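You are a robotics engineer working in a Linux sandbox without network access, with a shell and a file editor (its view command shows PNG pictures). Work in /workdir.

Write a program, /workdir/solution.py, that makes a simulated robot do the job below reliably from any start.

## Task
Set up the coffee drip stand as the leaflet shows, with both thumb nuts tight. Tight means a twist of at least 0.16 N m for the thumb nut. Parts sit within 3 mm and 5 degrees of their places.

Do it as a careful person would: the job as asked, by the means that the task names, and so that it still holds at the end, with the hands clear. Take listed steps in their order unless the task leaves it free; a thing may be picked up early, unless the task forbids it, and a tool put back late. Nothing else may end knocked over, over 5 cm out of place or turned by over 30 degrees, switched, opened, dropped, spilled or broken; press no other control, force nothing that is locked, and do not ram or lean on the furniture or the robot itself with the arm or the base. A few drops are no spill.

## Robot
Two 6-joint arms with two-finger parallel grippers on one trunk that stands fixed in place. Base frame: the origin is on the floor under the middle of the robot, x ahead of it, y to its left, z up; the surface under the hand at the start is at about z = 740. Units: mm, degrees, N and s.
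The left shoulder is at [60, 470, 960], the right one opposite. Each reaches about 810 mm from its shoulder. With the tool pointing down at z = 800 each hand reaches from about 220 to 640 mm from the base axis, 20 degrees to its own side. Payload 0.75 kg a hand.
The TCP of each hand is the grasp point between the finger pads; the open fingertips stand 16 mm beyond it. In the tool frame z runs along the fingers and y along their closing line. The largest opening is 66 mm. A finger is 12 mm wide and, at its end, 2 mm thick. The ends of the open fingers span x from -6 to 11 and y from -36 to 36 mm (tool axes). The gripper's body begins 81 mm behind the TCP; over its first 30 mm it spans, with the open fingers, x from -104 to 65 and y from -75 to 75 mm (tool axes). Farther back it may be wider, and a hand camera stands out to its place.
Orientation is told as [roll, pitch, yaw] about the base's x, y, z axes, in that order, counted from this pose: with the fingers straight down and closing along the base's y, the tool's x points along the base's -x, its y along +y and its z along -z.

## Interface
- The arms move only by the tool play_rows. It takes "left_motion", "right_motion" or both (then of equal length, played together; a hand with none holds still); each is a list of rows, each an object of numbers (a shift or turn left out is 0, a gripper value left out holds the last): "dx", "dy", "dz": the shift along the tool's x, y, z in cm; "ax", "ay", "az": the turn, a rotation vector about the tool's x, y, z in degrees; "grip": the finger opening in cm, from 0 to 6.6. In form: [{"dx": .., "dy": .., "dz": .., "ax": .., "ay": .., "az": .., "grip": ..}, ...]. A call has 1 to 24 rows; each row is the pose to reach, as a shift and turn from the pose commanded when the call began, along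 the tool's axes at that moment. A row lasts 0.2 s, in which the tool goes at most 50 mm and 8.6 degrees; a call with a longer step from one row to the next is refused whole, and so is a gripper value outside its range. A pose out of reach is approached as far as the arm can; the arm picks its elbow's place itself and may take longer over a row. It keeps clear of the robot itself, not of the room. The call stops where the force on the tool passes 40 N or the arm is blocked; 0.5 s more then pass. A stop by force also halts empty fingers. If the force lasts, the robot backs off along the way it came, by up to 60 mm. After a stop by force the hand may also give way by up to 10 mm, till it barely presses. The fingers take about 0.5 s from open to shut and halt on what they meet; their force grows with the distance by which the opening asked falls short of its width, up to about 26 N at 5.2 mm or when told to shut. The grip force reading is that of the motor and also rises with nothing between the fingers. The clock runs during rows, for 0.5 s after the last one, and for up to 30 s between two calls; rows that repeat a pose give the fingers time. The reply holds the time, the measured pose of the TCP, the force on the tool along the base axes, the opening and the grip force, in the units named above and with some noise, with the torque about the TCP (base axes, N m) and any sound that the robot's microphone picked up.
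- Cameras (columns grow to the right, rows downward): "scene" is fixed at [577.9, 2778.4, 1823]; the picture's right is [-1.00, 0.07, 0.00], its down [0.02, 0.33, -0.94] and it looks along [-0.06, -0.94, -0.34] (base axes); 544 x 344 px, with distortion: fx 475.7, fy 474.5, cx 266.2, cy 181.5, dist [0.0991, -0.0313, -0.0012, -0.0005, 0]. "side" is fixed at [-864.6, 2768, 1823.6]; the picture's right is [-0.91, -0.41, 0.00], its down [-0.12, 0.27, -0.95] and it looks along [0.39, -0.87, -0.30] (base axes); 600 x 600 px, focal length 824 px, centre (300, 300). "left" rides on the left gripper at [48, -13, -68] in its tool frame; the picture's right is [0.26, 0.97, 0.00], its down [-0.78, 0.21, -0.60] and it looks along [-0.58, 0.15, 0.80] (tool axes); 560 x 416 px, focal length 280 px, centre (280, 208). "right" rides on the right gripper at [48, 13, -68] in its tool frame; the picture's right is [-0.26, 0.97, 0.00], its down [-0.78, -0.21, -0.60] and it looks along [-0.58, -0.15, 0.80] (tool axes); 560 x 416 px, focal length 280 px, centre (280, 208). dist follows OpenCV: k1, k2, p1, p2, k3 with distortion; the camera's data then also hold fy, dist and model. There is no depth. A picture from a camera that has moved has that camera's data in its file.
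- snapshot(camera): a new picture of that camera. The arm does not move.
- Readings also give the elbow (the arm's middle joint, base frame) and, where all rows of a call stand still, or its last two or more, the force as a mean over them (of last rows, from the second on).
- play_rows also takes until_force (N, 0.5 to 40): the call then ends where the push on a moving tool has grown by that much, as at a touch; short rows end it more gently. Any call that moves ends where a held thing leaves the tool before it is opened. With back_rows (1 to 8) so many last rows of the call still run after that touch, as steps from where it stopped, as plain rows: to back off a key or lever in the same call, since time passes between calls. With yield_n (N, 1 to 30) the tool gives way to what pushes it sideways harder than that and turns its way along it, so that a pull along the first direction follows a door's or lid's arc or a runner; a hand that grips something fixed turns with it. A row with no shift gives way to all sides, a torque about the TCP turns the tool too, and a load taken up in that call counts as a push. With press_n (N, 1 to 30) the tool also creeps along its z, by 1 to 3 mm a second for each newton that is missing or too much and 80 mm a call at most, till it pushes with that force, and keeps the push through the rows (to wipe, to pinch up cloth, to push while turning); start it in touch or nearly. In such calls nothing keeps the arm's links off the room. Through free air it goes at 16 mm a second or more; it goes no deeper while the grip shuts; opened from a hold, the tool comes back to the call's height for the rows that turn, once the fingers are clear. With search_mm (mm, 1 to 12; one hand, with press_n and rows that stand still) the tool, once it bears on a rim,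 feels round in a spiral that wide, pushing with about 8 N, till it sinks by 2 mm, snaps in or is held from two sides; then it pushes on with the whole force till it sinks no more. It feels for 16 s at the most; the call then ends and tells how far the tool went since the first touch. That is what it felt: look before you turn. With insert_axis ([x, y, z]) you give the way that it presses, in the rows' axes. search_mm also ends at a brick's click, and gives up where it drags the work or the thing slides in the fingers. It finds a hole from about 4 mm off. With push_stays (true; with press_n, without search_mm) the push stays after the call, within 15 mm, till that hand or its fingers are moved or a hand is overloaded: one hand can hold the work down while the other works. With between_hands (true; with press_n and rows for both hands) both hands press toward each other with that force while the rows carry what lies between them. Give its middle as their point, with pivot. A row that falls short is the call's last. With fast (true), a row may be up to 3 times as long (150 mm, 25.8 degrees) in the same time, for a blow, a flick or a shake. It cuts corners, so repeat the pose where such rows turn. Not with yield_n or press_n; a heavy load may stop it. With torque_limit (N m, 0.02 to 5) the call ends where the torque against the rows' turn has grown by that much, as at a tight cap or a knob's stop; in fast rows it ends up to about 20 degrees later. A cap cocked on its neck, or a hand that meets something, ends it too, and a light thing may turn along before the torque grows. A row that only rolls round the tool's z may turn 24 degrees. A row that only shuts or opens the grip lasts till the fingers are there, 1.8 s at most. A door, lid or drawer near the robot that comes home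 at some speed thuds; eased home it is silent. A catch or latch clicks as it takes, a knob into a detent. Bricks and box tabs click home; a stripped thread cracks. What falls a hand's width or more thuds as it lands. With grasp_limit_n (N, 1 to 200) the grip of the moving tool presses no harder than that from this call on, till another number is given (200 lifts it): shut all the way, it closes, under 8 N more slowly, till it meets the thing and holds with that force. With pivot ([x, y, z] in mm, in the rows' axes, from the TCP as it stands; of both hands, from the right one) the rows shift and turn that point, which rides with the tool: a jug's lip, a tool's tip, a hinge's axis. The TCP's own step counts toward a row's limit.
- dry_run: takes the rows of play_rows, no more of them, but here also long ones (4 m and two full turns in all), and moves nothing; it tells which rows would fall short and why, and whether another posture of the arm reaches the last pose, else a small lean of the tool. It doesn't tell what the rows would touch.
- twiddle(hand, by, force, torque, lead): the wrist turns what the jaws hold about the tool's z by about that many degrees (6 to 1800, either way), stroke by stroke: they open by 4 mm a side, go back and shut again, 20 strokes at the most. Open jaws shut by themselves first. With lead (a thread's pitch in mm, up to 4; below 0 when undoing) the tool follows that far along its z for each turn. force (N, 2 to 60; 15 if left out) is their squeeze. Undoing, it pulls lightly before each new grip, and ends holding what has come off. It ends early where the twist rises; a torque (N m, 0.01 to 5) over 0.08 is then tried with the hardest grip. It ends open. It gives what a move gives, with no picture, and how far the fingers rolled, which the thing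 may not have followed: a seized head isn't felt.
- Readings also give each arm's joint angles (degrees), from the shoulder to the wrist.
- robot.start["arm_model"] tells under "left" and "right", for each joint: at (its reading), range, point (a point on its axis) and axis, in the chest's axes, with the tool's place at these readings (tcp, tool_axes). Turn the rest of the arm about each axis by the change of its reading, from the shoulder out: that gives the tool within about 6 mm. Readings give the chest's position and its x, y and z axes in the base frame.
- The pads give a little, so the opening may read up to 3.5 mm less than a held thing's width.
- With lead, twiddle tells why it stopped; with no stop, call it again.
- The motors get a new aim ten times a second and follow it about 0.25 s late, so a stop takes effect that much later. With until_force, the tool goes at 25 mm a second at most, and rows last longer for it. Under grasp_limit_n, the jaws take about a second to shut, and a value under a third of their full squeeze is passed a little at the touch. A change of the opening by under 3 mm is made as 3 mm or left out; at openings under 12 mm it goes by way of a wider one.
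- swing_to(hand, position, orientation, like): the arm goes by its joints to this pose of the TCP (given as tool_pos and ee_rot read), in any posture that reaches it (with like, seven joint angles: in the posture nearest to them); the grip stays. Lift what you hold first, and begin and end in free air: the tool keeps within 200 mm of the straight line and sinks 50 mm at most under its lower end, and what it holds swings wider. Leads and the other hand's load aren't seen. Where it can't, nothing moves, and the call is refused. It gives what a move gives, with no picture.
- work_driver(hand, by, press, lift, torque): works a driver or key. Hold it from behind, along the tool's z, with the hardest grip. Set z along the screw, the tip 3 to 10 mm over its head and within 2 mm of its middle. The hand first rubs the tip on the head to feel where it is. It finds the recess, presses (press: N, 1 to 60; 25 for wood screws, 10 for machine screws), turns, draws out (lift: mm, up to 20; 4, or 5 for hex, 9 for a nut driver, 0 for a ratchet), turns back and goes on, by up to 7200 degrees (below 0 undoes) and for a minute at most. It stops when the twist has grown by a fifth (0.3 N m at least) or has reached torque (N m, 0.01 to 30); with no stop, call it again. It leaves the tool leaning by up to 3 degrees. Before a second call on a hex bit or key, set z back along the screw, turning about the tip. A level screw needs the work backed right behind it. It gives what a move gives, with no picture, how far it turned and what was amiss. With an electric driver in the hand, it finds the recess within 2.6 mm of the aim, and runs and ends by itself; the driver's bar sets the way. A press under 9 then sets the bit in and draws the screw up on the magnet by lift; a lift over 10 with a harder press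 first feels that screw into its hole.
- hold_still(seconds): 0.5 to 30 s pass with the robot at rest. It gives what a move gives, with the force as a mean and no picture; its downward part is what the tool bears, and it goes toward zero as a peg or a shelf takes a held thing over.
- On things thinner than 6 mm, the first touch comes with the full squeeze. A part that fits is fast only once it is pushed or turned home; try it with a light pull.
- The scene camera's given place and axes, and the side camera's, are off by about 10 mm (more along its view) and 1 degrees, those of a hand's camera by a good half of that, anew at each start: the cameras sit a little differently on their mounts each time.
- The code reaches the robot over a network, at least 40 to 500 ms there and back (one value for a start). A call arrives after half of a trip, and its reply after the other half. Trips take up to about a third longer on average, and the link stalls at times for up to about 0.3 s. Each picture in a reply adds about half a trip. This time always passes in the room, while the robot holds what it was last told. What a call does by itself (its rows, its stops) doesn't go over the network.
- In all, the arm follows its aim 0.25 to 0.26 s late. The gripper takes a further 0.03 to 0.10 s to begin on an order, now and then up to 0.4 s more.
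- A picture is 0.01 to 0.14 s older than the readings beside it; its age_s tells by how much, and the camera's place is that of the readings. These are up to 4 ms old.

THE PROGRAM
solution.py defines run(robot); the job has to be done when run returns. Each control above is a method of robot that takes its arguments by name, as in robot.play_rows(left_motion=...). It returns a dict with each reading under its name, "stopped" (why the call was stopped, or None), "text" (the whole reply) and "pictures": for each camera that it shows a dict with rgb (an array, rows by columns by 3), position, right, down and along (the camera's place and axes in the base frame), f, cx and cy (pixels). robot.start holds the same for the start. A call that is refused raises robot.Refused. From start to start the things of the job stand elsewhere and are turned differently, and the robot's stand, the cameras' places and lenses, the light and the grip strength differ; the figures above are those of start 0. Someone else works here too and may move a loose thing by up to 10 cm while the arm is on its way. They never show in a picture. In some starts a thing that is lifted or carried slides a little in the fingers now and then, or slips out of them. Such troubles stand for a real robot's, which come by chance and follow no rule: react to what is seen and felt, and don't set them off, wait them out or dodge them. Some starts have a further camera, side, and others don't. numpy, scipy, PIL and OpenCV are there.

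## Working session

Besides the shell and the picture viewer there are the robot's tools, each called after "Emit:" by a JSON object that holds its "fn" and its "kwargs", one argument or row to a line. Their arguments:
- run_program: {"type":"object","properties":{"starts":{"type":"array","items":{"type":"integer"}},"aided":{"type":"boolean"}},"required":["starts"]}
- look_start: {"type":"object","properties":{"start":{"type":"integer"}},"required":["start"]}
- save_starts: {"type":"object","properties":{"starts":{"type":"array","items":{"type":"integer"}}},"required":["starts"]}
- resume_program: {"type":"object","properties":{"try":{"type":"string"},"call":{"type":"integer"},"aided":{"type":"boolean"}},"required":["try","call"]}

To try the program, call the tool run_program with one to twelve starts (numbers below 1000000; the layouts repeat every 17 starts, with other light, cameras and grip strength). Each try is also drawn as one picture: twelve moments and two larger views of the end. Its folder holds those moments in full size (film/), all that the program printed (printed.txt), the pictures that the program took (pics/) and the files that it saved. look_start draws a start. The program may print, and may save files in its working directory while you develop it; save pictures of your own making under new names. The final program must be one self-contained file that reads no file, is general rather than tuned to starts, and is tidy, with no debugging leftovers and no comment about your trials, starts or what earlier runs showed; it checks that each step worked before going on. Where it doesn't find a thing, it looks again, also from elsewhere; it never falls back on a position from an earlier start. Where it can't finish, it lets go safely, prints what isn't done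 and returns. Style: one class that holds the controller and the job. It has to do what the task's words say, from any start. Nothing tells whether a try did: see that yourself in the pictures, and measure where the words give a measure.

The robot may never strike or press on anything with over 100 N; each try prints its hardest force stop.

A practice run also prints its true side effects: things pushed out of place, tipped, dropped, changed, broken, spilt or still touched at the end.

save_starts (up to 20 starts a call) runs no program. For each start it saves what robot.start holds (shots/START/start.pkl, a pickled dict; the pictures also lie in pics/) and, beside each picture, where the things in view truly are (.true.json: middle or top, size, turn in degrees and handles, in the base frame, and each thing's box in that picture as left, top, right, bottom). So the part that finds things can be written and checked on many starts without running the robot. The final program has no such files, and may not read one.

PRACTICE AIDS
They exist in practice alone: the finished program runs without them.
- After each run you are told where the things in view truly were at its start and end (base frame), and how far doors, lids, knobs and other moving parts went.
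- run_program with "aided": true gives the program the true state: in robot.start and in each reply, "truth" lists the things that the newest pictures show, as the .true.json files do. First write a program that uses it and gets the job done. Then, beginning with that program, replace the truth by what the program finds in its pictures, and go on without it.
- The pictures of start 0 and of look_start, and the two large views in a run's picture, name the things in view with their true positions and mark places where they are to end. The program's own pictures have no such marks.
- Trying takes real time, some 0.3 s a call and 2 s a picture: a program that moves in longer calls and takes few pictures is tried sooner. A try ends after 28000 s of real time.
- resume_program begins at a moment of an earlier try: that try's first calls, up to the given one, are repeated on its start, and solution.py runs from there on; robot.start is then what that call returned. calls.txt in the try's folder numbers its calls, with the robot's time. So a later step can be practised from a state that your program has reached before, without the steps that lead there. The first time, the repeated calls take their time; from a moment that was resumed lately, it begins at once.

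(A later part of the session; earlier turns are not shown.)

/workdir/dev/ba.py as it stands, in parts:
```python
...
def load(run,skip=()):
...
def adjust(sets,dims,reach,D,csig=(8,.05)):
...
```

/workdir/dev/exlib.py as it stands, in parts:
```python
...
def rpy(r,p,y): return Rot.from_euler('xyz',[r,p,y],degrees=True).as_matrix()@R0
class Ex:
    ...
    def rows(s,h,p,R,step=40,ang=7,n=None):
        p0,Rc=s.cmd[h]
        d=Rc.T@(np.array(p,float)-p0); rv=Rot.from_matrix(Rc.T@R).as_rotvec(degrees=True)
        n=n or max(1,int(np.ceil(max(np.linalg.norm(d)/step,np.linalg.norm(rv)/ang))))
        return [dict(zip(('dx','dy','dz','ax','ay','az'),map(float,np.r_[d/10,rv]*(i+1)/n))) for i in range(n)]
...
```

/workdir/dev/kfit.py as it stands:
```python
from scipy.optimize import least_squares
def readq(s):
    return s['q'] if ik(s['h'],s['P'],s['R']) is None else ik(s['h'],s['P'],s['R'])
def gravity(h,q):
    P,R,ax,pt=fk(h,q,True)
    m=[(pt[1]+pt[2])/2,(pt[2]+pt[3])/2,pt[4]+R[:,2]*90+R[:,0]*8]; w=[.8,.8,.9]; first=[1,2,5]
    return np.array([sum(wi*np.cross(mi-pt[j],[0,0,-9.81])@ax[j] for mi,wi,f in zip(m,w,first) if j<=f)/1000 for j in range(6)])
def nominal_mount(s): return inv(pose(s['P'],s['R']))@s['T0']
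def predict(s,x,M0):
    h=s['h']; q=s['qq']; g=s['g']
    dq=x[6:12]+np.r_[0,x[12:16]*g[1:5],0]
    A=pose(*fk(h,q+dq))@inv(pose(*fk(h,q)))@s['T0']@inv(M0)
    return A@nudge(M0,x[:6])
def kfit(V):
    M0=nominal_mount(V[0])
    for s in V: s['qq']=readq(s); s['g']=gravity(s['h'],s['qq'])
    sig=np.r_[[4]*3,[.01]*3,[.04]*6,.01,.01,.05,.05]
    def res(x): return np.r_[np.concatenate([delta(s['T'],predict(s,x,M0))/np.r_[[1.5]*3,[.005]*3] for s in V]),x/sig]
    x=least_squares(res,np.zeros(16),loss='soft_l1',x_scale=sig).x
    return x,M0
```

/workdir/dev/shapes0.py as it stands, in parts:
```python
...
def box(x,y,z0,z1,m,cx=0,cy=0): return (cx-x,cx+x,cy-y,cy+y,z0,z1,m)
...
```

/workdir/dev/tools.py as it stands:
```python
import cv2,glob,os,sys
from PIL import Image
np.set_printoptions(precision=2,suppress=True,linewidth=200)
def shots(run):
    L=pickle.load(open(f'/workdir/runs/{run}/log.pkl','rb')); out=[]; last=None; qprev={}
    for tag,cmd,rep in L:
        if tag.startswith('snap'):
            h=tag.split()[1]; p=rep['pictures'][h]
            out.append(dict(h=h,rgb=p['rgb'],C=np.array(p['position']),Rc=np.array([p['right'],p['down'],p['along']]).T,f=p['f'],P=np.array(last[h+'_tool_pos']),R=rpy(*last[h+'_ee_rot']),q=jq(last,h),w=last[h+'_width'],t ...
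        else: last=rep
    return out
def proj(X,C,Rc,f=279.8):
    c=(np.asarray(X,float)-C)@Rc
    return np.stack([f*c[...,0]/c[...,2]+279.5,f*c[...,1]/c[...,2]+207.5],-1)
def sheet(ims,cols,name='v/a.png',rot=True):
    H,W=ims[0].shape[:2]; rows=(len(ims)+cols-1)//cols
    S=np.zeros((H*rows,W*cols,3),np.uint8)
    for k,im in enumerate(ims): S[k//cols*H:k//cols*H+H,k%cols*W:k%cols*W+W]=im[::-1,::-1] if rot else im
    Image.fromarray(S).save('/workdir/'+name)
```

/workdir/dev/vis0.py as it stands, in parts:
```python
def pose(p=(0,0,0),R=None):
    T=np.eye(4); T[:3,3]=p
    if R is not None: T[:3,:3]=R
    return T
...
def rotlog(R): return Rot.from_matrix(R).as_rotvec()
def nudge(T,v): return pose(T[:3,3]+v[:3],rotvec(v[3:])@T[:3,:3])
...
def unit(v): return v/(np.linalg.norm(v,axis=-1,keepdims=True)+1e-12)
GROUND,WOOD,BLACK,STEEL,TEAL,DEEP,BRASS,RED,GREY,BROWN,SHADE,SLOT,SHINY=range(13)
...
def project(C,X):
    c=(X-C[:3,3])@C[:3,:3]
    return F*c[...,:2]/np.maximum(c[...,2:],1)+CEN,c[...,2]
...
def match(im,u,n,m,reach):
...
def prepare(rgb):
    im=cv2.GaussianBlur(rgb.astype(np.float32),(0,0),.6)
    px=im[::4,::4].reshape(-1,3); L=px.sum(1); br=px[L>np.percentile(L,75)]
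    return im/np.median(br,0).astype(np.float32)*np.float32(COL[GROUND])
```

```bash
cd /workdir; cat runs/006_start2/out.txt | tr -s ' '; echo; cat runs/006_start3/out.txt | tr -s ' ' | cut -d F -f1
```

```text
go t 2.2 cmd [0. 0. 0.] got [-3.4 -0.9 2.9] dq [ 0.16 -0.64 0.5 -0.04 0.44 0.25] F [-8.27, -6.58, -0.76]
hold t 4.3 cmd [0. 0. 0.] got [-2.6 -0.8 3.5] dq [ 0.12 -0.66 0.46 -0.04 0.31 0.21] F [-7.7, -5.74, -0.04]
hold t 6.4 cmd [0. 0. 0.] got [-2.1 -0.6 3.7] dq [ 0.1 -0.63 0.38 -0.05 0.26 0.2 ] F [-6.42, -5.02, 0.47]
hold t 8.5 cmd [0. 0. 0.] got [-1.6 -0.5 3.5] dq [ 0.08 -0.53 0.23 -0.04 0.3 0.16] F [-6.06, -4.49, 0.3]
hold t 10.6 cmd [0. 0. 0.] got [-1.3 -0.3 3.5] dq [ 0.05 -0.52 0.24 0.04 0.18 0.19] F [-4.91, -4.03, 0.7]
z t 11.5 cmd [ 0. 0. -2.] got [-1.1 -0.1 3.5] dq [ 0.05 -0.64 0.08 0.03 0.36 0.2 ] F None
z t 12.5 cmd [ 0. 0. -4.] got [-1. 0.7 1.8] dq [-0. -0.49 -0.26 0.41 0.62 -0.05] F None
z t 13.5 cmd [ 0. 0. -6.] got [-0.3 1.2 1.1] dq [ 0. -0.59 -0.3 0.38 0.45 -0.04] F None
z t 14.5 cmd [ 0. 0. -8.] got [0.5 1.7 0.7] dq [-0.01 -0.62 -0.52 0.36 0.51 -0.05] F None
z t 15.5 cmd [ 0. 0. -10.] got [ 0.8 1.9 -1. ] dq [-0.01 -0.57 -0.67 0.37 0.61 -0.05] F None
z t 16.5 cmd [ 0. 0. -12.] got [ 0.8 2. -3.4] dq [-0. -0.54 -0.64 0.37 0.55 -0.05] F None
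z t 17.5 cmd [ 0. 0. -14.] got [ 0.6 1.9 -5.6] dq [ 0. -0.58 -0.53 0.37 0.48 -0.04] F None
z t 18.5 cmd [ 0. 0. -12.] got [ 0.5 1.8 -5.9] dq [ 0. -0.47 -0.28 0.36 0.11 -0.03] F None
z t 19.5 cmd [ 0. 0. -10.] got [ 0.4 1.2 -6.3] dq [-0.05 -0.28 -0.16 0.39 0.01 -0.09] F None
z t 20.5 cmd [ 0. 0. -8.] got [-0.5 0.8 -6.6] dq [-0.03 -0.15 0. 0.41 0.01 -0.08] F None
z t 21.5 cmd [ 0. 0. -6.] got [-1. 0.4 -6.7] dq [-0.04 -0.02 0.16 0.43 -0.07 -0.08] F None
z t 22.4 cmd [ 0. 0. -4.] got [-1.3 -0.2 -6.5] dq [-0.08 0.15 0.16 0.47 0.05 -0.14] F None
z t 23.4 cmd [ 0. 0. -2.] got [-2. -0.7 -6.3] dq [-0.04 0.21 0.37 0.36 -0.01 -0.04] F None
z t 24.4 cmd [0. 0. 0.] got [-2.1 -0.9 -5.9] dq [-0.05 0.33 0.47 0.37 -0.12 -0.05] F None
z t 25.4 cmd [0. 0. 2.] got [-2.6 -1.3 -5. ] dq [-0.06 0.38 0.55 0.39 -0.06 -0.06] F None
z t 26.4 cmd [0. 0. 4.] got [-2.2 -0.8 -3.5] dq [-0.04 0.54 0.38 0.38 -0.04 -0.04] F None
z t 27.4 cmd [0. 0. 6.] got [-1.9 -0.6 -1.6] dq [-0.05 0.61 0.27 0.38 -0.01 -0.04] F None
z t 28.4 cmd [0. 0. 8.] got [-2.1 -0.8 -1.3] dq [-0.06 0.78 0.28 0.4 0.02 -0.06] F None
back t 31.2 cmd [0. 0. 0.] got [0.6 1.4 5.1] dq [-0.05 -0.22 -0.57 0.4 0.45 -0.09] F [3.59, 2.96, 2.4]
dither t 33.4 cmd [0. 0. 0.] got [-0.6 1.1 -0.3] dq [-0.03 0.17 -0.28 0.52 0.26 -0.03] F None
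back t 36.2 cmd [0. 0. 0.] got [-2.2 0. 3.8] dq [ 0.07 -0.79 0.69 0.24 -0.22 0.11] F [-8.72, -6.68, -0.81]
dither t 38.4 cmd [0. 0. 0.] got [-1.2 -0.5 -1.7] dq [-0.08 0.02 0.26 0.37 0. -0.18] F None
back t 41.2 cmd [0. 0. 0.] got [-1. -2.5 2.7] dq [-0.29 -0.54 0.38 0.52 0.32 -0.37] F [-7.7, -6.41, -0.23]
dither t 43.4 cmd [0. 0. 0.] got [-0.1 0.1 -0.7] dq [-0.06 0.16 -0.18 0.25 0.2 -0.11] F None
iter t 47.2 cmd [-0.7 -1.1 -6.6] got [-1.1 -0.3 -0.9] dq [-0.03 -0.64 0.1 0.38 0.02 -0.08] F None
iter t 48.2 cmd [ 0.4 -0.8 -5.7] got [-1.3 -0.3 -2.2] dq [-0.04 -0.65 0.5 0.61 -0.2 -0.12] F None
iter t 49.2 cmd [ 1.7 -0.5 -3.5] got [ 0.1 -0.6 0. ] dq [-0.06 -0.64 0.47 0.51 -0.07 -0.12] F None
iter t 50.2 cmd [ 1.6 0.1 -3.5] got [ 0.3 -0.5 0.2] dq [-0.1 -0.59 0.33 0.43 0.13 -0.13] F None
iter t 51.2 cmd [ 1.3 0.6 -3.7] got [1.2 0.3 0.2] dq [-0.15 -0.5 0.17 0.43 -0. -0.21] F None
iter t 52.2 cmd [ 0.1 0.3 -3.9] got [0.9 0.1 0. ] dq [-0.16 -0.4 0.01 0.32 -0.03 -0.19] F None

go t 2.2 cmd [0. 0. 0.] got [-0.3 2.5 11.6] dq [ 0.15 -0.9 -0.57 0.23 0.64 0.36] 
hold t 4.3 cmd [0. 0. 0.] got [-0.2 2.3 10.7] dq [ 0.12 -0.79 -0.59 0.25 0.66 0.33] 
hold t 6.3 cmd [0. 0. 0.] got [-0.5 1.9 10.1] dq [ 0.1 -0.8 -0.48 0.27 0.65 0.31] 
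hold t 8.4 cmd [0. 0. 0.] got [-0.5 1.9 9.3] dq [ 0.1 -0.76 -0.4 0.26 0.53 0.31] 
hold t 10.4 cmd [0. 0. 0.] got [-0.5 1.8 8.8] dq [ 0.09 -0.68 -0.45 0.28 0.61 0.29] 
z t 11.4 cmd [ 0. 0. -2.] got [0.1 2.2 8.7] dq [ 0.09 -0.83 -0.5 0.25 0.51 0.3 ] 
z t 12.4 cmd [ 0. 0. -4.] got [0.2 2.4 7.1] dq [ 0.1 -0.82 -0.6 0.25 0.6 0.31] 
z t 13.4 cmd [ 0. 0. -6.] got [0.4 2.3 4.9] dq [ 0.08 -0.8 -0.6 0.26 0.58 0.28] 
z t 14.3 cmd [ 0. 0. -8.] got [0.2 2.4 1.1] dq [ 0.09 -0.53 -0.77 0.28 0.78 0.28] 
z t 15.3 cmd [ 0. 0. -10.] got [0.8 2.5 0.2] dq [ 0.07 -0.62 -0.8 0.27 0.69 0.26] 
z t 16.3 cmd [ 0. 0. -12.] got [ 0.8 2.6 -2.1] dq [ 0.08 -0.67 -0.64 0.26 0.48 0.28] 
z t 17.2 cmd [ 0. 0. -14.] got [ 0.5 2.2 -3.4] dq [ 0.03 -0.82 -0.5 0.39 0.49 0.15] 
z t 18.2 cmd [ 0. 0. -12.] got [ 0.4 2.1 -3.9] dq [ 0.02 -0.7 -0.23 0.39 0.09 0.16] 
z t 19.2 cmd [ 0. 0. -10.] got [ 0. 1.8 -4.3] dq [ 0.06 -0.52 -0.11 0.28 0. 0.26] 
z t 20.2 cmd [ 0. 0. -8.] got [-0.4 1.3 -4.5] dq [ 0.04 -0.38 0.06 0.3 -0.1 0.24] 
z t 21.1 cmd [ 0. 0. -6.] got [-1.4 0.6 -4.7] dq [ 0.03 -0.25 0.18 0.34 0.04 0.22] 
z t 22.1 cmd [ 0. 0. -4.] got [-1.7 0.3 -4.7] dq [ 0.02 -0.08 0.25 0.36 0. 0.2 ] 
z t 23.1 cmd [ 0. 0. -2.] got [-1.9 0.1 -4.3] dq [ 0.02 0.02 0.38 0.37 -0.12 0.2 ] 
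z t 24.1 cmd [0. 0. 0.] got [-1.9 -0.2 -4. ] dq [ 0.02 0.21 0.33 0.27 -0.07 0.26] 
z t 25.1 cmd [0. 0. 2.] got [-2.1 -0.1 -2.6] dq [ 0.04 0.29 0.3 0.28 -0.01 0.28] 
z t 26.0 cmd [0. 0. 4.] got [-1.9 0.1 -1.1] dq [0.04 0.44 0.11 0.29 0.13 0.28] 
z t 27.0 cmd [0. 0. 6.] got [-2. 0. 0.] dq [ 0.04 0.45 0.26 0.29 -0.04 0.28] 
z t 28.0 cmd [0. 0. 8.] got [-2.3 -0.2 0.2] dq [ 0.04 0.54 0.45 0.29 -0.21 0.28] 
back t 30.7 cmd [0. 0. 0.] got [-0.6 0.1 7.4] dq [-0.07 -0.98 0.39 0.36 -0.14 -0.09] 
dither t 32.9 cmd [0. 0. 0.] got [-2. 0.4 -0.1] dq [-0.06 -0.17 0.29 0.7 0.03 -0.33] 
back t 35.6 cmd [0. 0. 0.] got [-2.3 -0.1 4. ] dq [-0.06 -0.91 0.88 0.65 -0.42 -0.31] 
dither t 37.8 cmd [0. 0. 0.] got [-0.4 0. 0.5] dq [-0.07 0.02 -0.18 0.31 0.33 -0.34] 
back t 40.6 cmd [0. 0. 0.] got [-1.4 -2. 4.2] dq [-0.17 -0.74 0.48 0.32 0.24 -0.44] 
dither t 42.7 cmd [0. 0. 0.] got [-0.6 -0.3 -2.3] dq [-0.18 0.16 0.11 0.63 -0.02 -0.41] 
iter t 46.5 cmd [-0.3 -0.5 -8.9] got [ 0.1 -1.1 -3.4] dq [-0.27 -0.83 0.51 0.62 -0.43 -0.34] 
iter t 47.4 cmd [-0.4 0.6 -5.5] got [-1.3 -1.5 -4.9] dq [-0.27 -0.42 0.6 0.5 -0.13 -0.38] 
iter t 48.4 cmd [ 0.9 2.1 -0.6] got [-1.6 -0.2 -3.7] dq [-0.12 -0.09 0.65 0.33 0.12 -0.27] 
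iter t 49.4 cmd [2.5 2.3 3.1] got [-0.5 1.4 -1.9] dq [-0.07 0.3 0.27 0.61 0.38 -0.48] 
iter t 50.3 cmd [3. 0.9 5. ] got [ 1.8 1.7 -1.3] dq [-0.01 0.63 0.01 0.5 -0.09 -0.2 ] 
iter t 51.3 cmd [ 1.2 -0.8 6.3] got [ 0.9 0.6 -2.9] dq [-0.03 0.96 0.03 0.52 -0.53 0.05] 
```

```bash
cd /workdir; cat > dev/fing.py <<'E'
exec(open('/workdir/dev/ba.py').read()); exec(open('/workdir/dev/kfit.py').read())
G=[]
for s in range(17):
    d=pickle.load(open(f'/workdir/shots/{s}/start.pkl','rb'))
    for h in('left','right'):
        p=d['pictures'][h]; T0=pose(p['position'],Rot.from_matrix(np.array([p['right'],p['down'],p['along']]).T).as_matrix())
        G.append(dict(h=h,s=s,M=inv(pose(d[h+'_tool_pos'],rpy(*d[h+'_ee_rot'])))@T0,pics=[(prepare(p['rgb']),d[h+'_width'])]))
MN={h:pose(np.mean([g['M'][:3,3] for g in G if g['h']==h],0),Rot.from_matrix([g['M'][:3,:3] for g in G if g['h']==h]).mean().as_matrix()) for h in('left','right')}
for h in MN: print(h,MN[h][:3,3].round(2),np.degrees(rotlog(MN[h][:3,:3])).round(3),Rot.from_matrix(MN[h][:3,:3]).as_euler('ZXZ',degrees=True).round(3))
for s,run in((3,'004_start3'),(15,'004_start15'),(2,'004_start2'),(7,'005_start7')):
    S=shots(run)
    for g in G:
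        if g['s']==s:
            V=[x for x in S if x['h']==g['h']]
            g['pics']=[(np.mean([prepare(x['rgb']) for x in V if x['w']>60],0),66.)]+[(prepare(x['rgb']),x['w']) for x in V if x['w']<60]
# zt x0 x1 yi th  ax ay cx cy k
p0=np.array([16,-6,6,0,2,.2,.3,.2,.08,1.,0.]); ps=np.array([.3,1,1,.3,.3,.2,.2,.2,.2,.02,1.])
def lines(p,w):
    zt,x0,x1,yi,th,ax,ay,cx,cy,k,dz=p; y=yi+k*w/2; out=[]; zt=zt+dz*(1-w/66)
    for s in(-1,1):
        t=np.linspace(2,40,26)[:,None]; f=np.linspace(.15,.85,8)[:,None]
        L=[np.array([x1,y+th,zt])+t*[ax,ay,-1]]
        if w>15: L+=[np.array([x1,y,zt])+f*[x0-x1,0,0],np.array([x0,y,zt])+np.linspace(2,62,26)[:,None]*[-cx,cy,-1]]
        for l in L: out.append((l*[1,s,1],s))
    return out
def geo(p,w,M):
    U,N=[],[]
    for l,s in lines(p,w):
        u=project(M,l)[0]; n=unit(u[-1]-u[0])[::-1]*[1,-1]*-s; U.append(u); N.append(np.tile(n,(len(u),1)))
        if len(l)==26 and l[-1,0]>l[0,0]: N[-1]=-N[-1]
    return np.concatenate(U),np.concatenate(N)
p=p0.copy()
for g in G: g['x']=np.zeros(6)
ms=np.r_[[4.5]*3,[.007]*3]
for reach in(30,22,15,10,6,4,3,2,2):
    n=len(p)+6*len(G); rows=[]
    for gi,g in enumerate(G):
        for im,w in g['pics']:
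            M=nudge(MN[g['h']],g['x']); u,nn=geo(p,w,M)
            off,q=match(im,u,nn,np.tile([GROUND,BLACK],(len(u),1))[:,::-1],reach)
            ins=(u[:,0]>4)&(u[:,0]<555)&(u[:,1]<411)
            J=np.zeros((len(u),n))
            for j in range(len(p)): J[:,j]=((geo(p+np.eye(len(p))[j]*1e-3,w,M)[0]-u)*nn).sum(1)/1e-3
            for j in range(6): J[:,len(p)+6*gi+j]=((geo(p,w,nudge(MN[g['h']],g['x']+np.eye(6)[j]*1e-4))[0]-u)*nn).sum(1)/1e-4
            rows.append((J,off,q*ins))
    J,off,q=map(np.concatenate,zip(*rows)); sig=np.r_[ps,np.tile(ms,len(G))]; cur=np.r_[p-p0,np.concatenate([g['x'] for g in G])]; x=np.zeros(n)
    for it in range(5):
        e=off-J@x; w=q/(1+(e/max(.5,reach/(1+it)))**2)**2
        x=np.linalg.solve(J.T@(J*w[:,None])+np.diag(sig**-2.),J.T@(w*off)-cur/sig**2)
    p+=x[:len(p)]
    for gi,g in enumerate(G): g['x']+=x[len(p)+6*gi:][:6]
    print(reach,np.median(abs(e[q>.5])).round(2),(q>.5).mean().round(2),p.round(3).tolist())
X=np.array([g['x'] for g in G])*np.r_[1,1,1,[57.3]*3]; print('mean',X.mean(0),'sd',X.std(0))
for g in G:
    if g['s'] in(3,15,2): print(g['s'],g['h'],g['x']*np.r_[1,1,1,[57.3]*3])
ims=[]
for g,k in((G[6],0),(G[7],2),(G[7],5),(G[1],0)):
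    im,w=g['pics'][k]; im=np.clip(im**.6*255,0,255).astype(np.uint8); u,nn=geo(p,w,nudge(MN[g['h']],g['x']))
    for a,b in zip(u,nn): cv2.line(im,tuple(a.round().astype(int)),tuple((a+4*b).round().astype(int)),(255,0,0))
    ims.append(im[100:])
sheet(ims,2,rot=False)
E
python3 dev/fing.py
```

```text
left [ 47.39 -12.32 -67.79] [-31.15 -24.    72.41] [-104.83   36.65  179.96]
right [ 47.33  12.25 -67.73] [-25.66 -33.38 100.76] [-75.16  36.63 179.96]
30 1.41 0.93 [15.922, -4.202, 5.753, -0.019, 3.912, 0.204, 0.391, 0.334, 0.103, 1.03, -2.684]
22 0.37 0.91 [15.861, -3.855, 6.087, 0.095, 2.383, 0.202, 0.434, 0.353, 0.097, 1.021, -1.324]
15 0.25 0.89 [15.855, -3.859, 6.049, -0.0, 2.258, 0.202, 0.441, 0.36, 0.1, 1.024, -1.088]
10 0.2 0.87 [15.856, -3.869, 5.981, -0.028, 2.415, 0.201, 0.443, 0.363, 0.101, 1.025, -0.962]
6 0.16 0.85 [15.86, -3.907, 5.932, -0.037, 2.525, 0.199, 0.447, 0.366, 0.103, 1.026, -0.714]
4 0.15 0.84 [15.867, -3.966, 5.904, -0.036, 2.466, 0.199, 0.447, 0.367, 0.103, 1.027, -0.559]
3 0.14 0.83 [15.88, -3.995, 5.884, -0.032, 2.416, 0.199, 0.447, 0.367, 0.103, 1.026, -0.5]
2 0.13 0.81 [15.878, -4.042, 5.875, -0.022, 2.362, 0.198, 0.447, 0.367, 0.103, 1.027, -0.456]
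2 0.13 0.81 [15.878, -4.04, 5.881, -0.02, 2.351, 0.198, 0.447, 0.368, 0.103, 1.027, -0.455]
mean [-1.1   0.64  0.81 -0.07 -0.01  0.13] sd [4.29 3.73 5.78 0.34 0.28 0.35]
2 left [-1.75 -7.75 -3.03  0.09 -0.6   0.12]
2 right [-0.49  2.28 11.44  0.04  0.12  0.18]
3 left [ 1.64 -1.32 -3.7  -0.95  0.5   0.06]
3 right [-1.22 -9.01  5.49 -0.02  0.4   0.27]
15 left [ 1.86  5.57 -4.11  0.13  0.47 -0.04]
15 right [ 6.73 -0.74 -7.82 -0.04  0.27  0.08]
```

View /workdir/v/a.png

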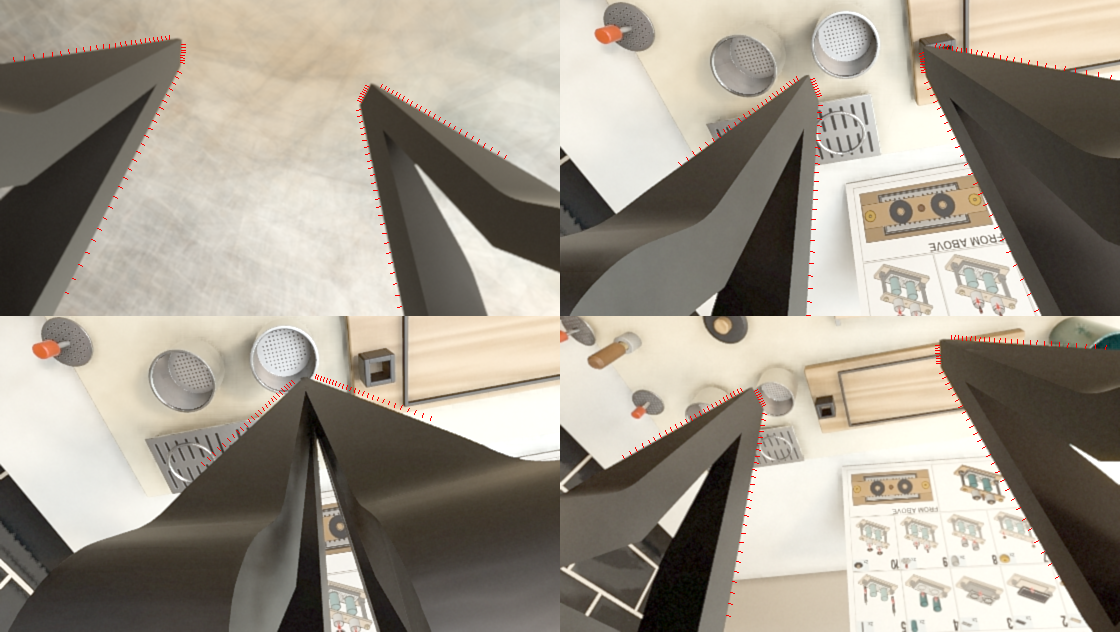

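```bash
cd /workdir; sed -i 's/^p0=np.array.*/p0=np.array([16,-3,7,0,2.3,.2,.45,.37,.1,1.,0.]); ps=np.array([.01,3,3,.5,.5,.2,.2,.2,.2,.0001,.001])/; s/^for reach in(30,22,15,10,6,4,3,2,2):/for g in G:\n    im,w=g["pics"][0]; im=cv2.GaussianBlur(im,(0,0),1.5).mean(2); best=[]\n    for x in np.stack(np.meshgrid(*[np.arange(-12,12.1,1.5)]*3),-1).reshape(-1,3):\n        u,nn=geo(p,w,pose(MN[g["h"]][:3,3]+x,MN[g["h"]][:3,:3])); u,nn=u[::3,None],nn[::3,None]; best.append((np.clip(sample(im,u+2*nn)-sample(im,u-2*nn),-.1,.25).sum(),*x))\n    g["x"][:3]=max(best)[1:]\nfor reach in(8,6,4,3,2,2):/' dev/fing.py; python3 dev/fing.py | tail -9
```

```text
2 0.13 0.9 [16.0, -2.164, 7.567, -0.01, 2.106, 0.201, 0.439, 0.364, 0.101, 1.0, -0.0]
2 0.13 0.9 [16.0, -2.165, 7.567, -0.009, 2.099, 0.201, 0.439, 0.364, 0.101, 1.0, -0.0]
mean [-0.09 -0.1   0.64 -0.02  0.   -0.  ] sd [5.33 4.81 5.83 0.34 0.3  0.37]
2 left [-1.17 -7.23 -0.56  0.13 -0.59  0.06]
2 right [-6.64  2.34 -2.96 -0.28  0.36 -0.82]
3 left [ 2.14 -0.97 -1.25 -0.92  0.51  0.02]
3 right [-0.61 -9.05  7.76 -0.02  0.38  0.29]
15 left [ 2.36  5.68 -1.61  0.11  0.47 -0.08]
15 right [ 7.07 -1.06 -5.25 -0.08  0.29  0.1 ]
```

```bash
cd /workdir
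cat > /tmp/m.py <<'E'
exec(open('dev/ba.py').read()); exec(open('dev/kfit.py').read())
sets,D0=pickle.load(open('/tmp/s3c.pkl','rb'))
old=spec
def spec(name,D):
    d=type('d',(),D)
    if name=='grid': return dict(blocks=[box(d.gx,d.gy,d.gz-2,d.gz,STEEL),box(d.gtx,d.gty,d.gz,d.gtz,GREY)]+[box(14,1.8,d.gz,d.gz+.05,SLOT,s*19,k*d.gp) for s in(-1,1) for k in range(-7,8) if k],lathes=[(0,s*52,[(d.gr,d.gz),(d.gr,d.gz+2.5,STEEL),(d.gr-3,d.gz+2.5,STEEL),(d.gr-3,d.gz,STEEL)]) for s in(-1,1)])
    if name=='cup': return dict(lathes=[(0,0,[(0,0),(d.cs,0,SHINY),(d.cs,d.csz,SHINY),(d.cr,d.cb,SHINY),(d.cr,d.cz-.5,SHINY),(d.cr-d.ct,d.cz-.5,SHINY),(d.cr-d.ct,18,STEEL),(0,18,STEEL)])])
    if name=='disc': return dict(lathes=[(0,0,[(0,0),(d.dr,0,STEEL),(d.dr,d.dz,STEEL),(d.ds,d.dz,STEEL),(d.ds,d.dkz,STEEL),(d.dk,d.dkz,RED),(d.dk,d.dtop-1,RED),(d.dk-1,d.dtop,RED),(0,d.dtop,RED)])])
    return old(name,D)
D0.update(gp=12,gr=29,gx=41,gy=94,gz=14,cs=19.5,csz=12,cb=16,pr=3,pt=2.5)
dims='bx by bz fx fy ft fz sy so sz rx ry rh rs rm px py pz gx gy gz gp gtx gty kr0 kr1 kt cr ct cs cb dr dk dkz lr lz0 lz2 lk nr nz nh pw ph ho hz br bz0 bh bhz'.split()
for gam in (1,2.):
    D=dict(D0)
    for S,B in sets:
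        for s in S:
            s['im']=prepare(255*(s['rgb']/255.)**gam)
            if 'Tk' in s: s['T0']=s['Tk']
    for reach in(3,2,2): sd=adjust(sets,dims,reach,D,csig=(1.5,.005))
    print(gam,' '.join(f'{k}={D[k]:.2f}' for k in dims))
E
python3 /tmp/m.py
```

```text
reach 3 n 226821 mad 0.252 in1 0.868
reach 2 n 223552 mad 0.235 in1 0.885
reach 2 n 223599 mad 0.233 in1 0.884
1 bx=58.57 by=149.23 bz=18.66 fx=49.78 fy=102.73 ft=3.73 fz=4.24 sy=130.05 so=13.01 sz=22.38 rx=29.08 ry=147.86 rh=20.48 rs=3.68 rm=5.83 px=44.35 py=97.73 pz=17.23 gx=40.18 gy=93.06 gz=14.23 gp=11.98 gtx=15.40 gty=2.26 kr0=22.30 kr1=28.86 kt=2.93 cr=27.91 ct=1.89 cs=18.14 cb=15.64 dr=24.03 dk=6.80 dkz=22.97 lr=29.07 lz0=7.12 lz2=11.31 lk=9.00 nr=13.75 nz=6.34 nh=3.25 pw=7.53 ph=129.96 ho=13.40 hz=20.14 br=8.84 bz0=31.02 bh=11.84 bhz=21.22
reach 3 n 228589 mad 0.232 in1 0.874
reach 2 n 223829 mad 0.215 in1 0.89
reach 2 n 223844 mad 0.214 in1 0.889
2.0 bx=58.71 by=149.33 bz=18.44 fx=49.81 fy=102.73 ft=3.75 fz=4.69 sy=130.07 so=13.06 sz=22.69 rx=29.13 ry=147.90 rh=20.54 rs=3.81 rm=5.96 px=44.56 py=97.86 pz=17.57 gx=40.18 gy=93.06 gz=14.23 gp=11.98 gtx=15.28 gty=2.27 kr0=22.42 kr1=28.86 kt=2.85 cr=27.93 ct=1.86 cs=18.25 cb=15.72 dr=24.07 dk=6.86 dkz=22.75 lr=29.12 lz0=7.17 lz2=11.36 lk=8.94 nr=13.83 nz=5.93 nh=3.41 pw=7.61 ph=130.21 ho=13.46 hz=19.97 br=8.88 bz0=30.98 bh=11.87 bhz=21.11
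```

```bash
cd /workdir; ls runs/005_start7/film; python3 -c "
from PIL import Image
im=Image.open('runs/005_start7/film.png'); print(im.size)
import glob
f=sorted(glob.glob('runs/005_start7/film/*')); print([Image.open(x).size for x in f])"
```

```text
00_0s.png
01_20s.png
02_36s.png
03_54s.png
04_73s.png
05_91s.png
06_102s.png
07_121s.png
08_144s.png
09_174s.png
10_206s.png
11_232s.png
(1280, 1000)
[(640, 400), (640, 400), (640, 400), (640, 400), (640, 400), (640, 400), (640, 400), (640, 400), (640, 400), (640, 400), (640, 400), (640, 400)]
```

View /workdir/runs/005_start7/film.png

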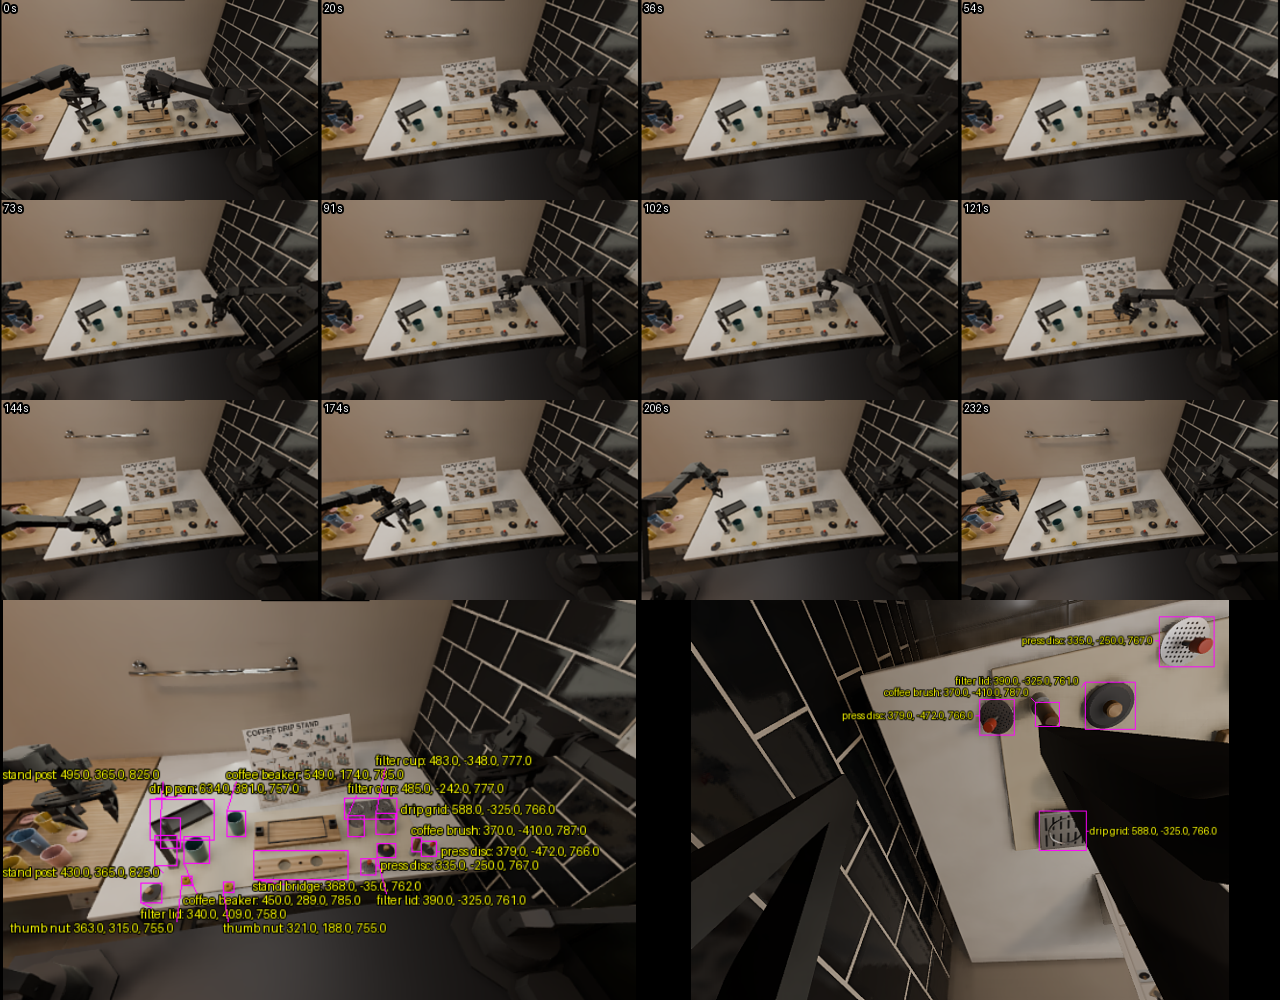

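```bash
cd /workdir; ls; ls dev runs; wc -l dev/*.py
```

```text
dev
pics
runs
shots
solution.py
start0
v
dev:
ba.py
ex1.py
ex2.py
ex3.py
ex4.py
exlib.py
fing.py
kfit.py
kin0.py
shapes0.py
tools.py
vis0.py

runs:
002_start4
003_start3
004_start15
004_start2
004_start3
005_start7
006_start2
006_start3
   87 dev/ba.py
   15 dev/ex1.py
   29 dev/ex2.py
   23 dev/ex3.py
   21 dev/ex4.py
   36 dev/exlib.py
   66 dev/fing.py
   20 dev/kfit.py
   22 dev/kin0.py
   30 dev/shapes0.py
   19 dev/tools.py
  112 dev/vis0.py
  480 total
```

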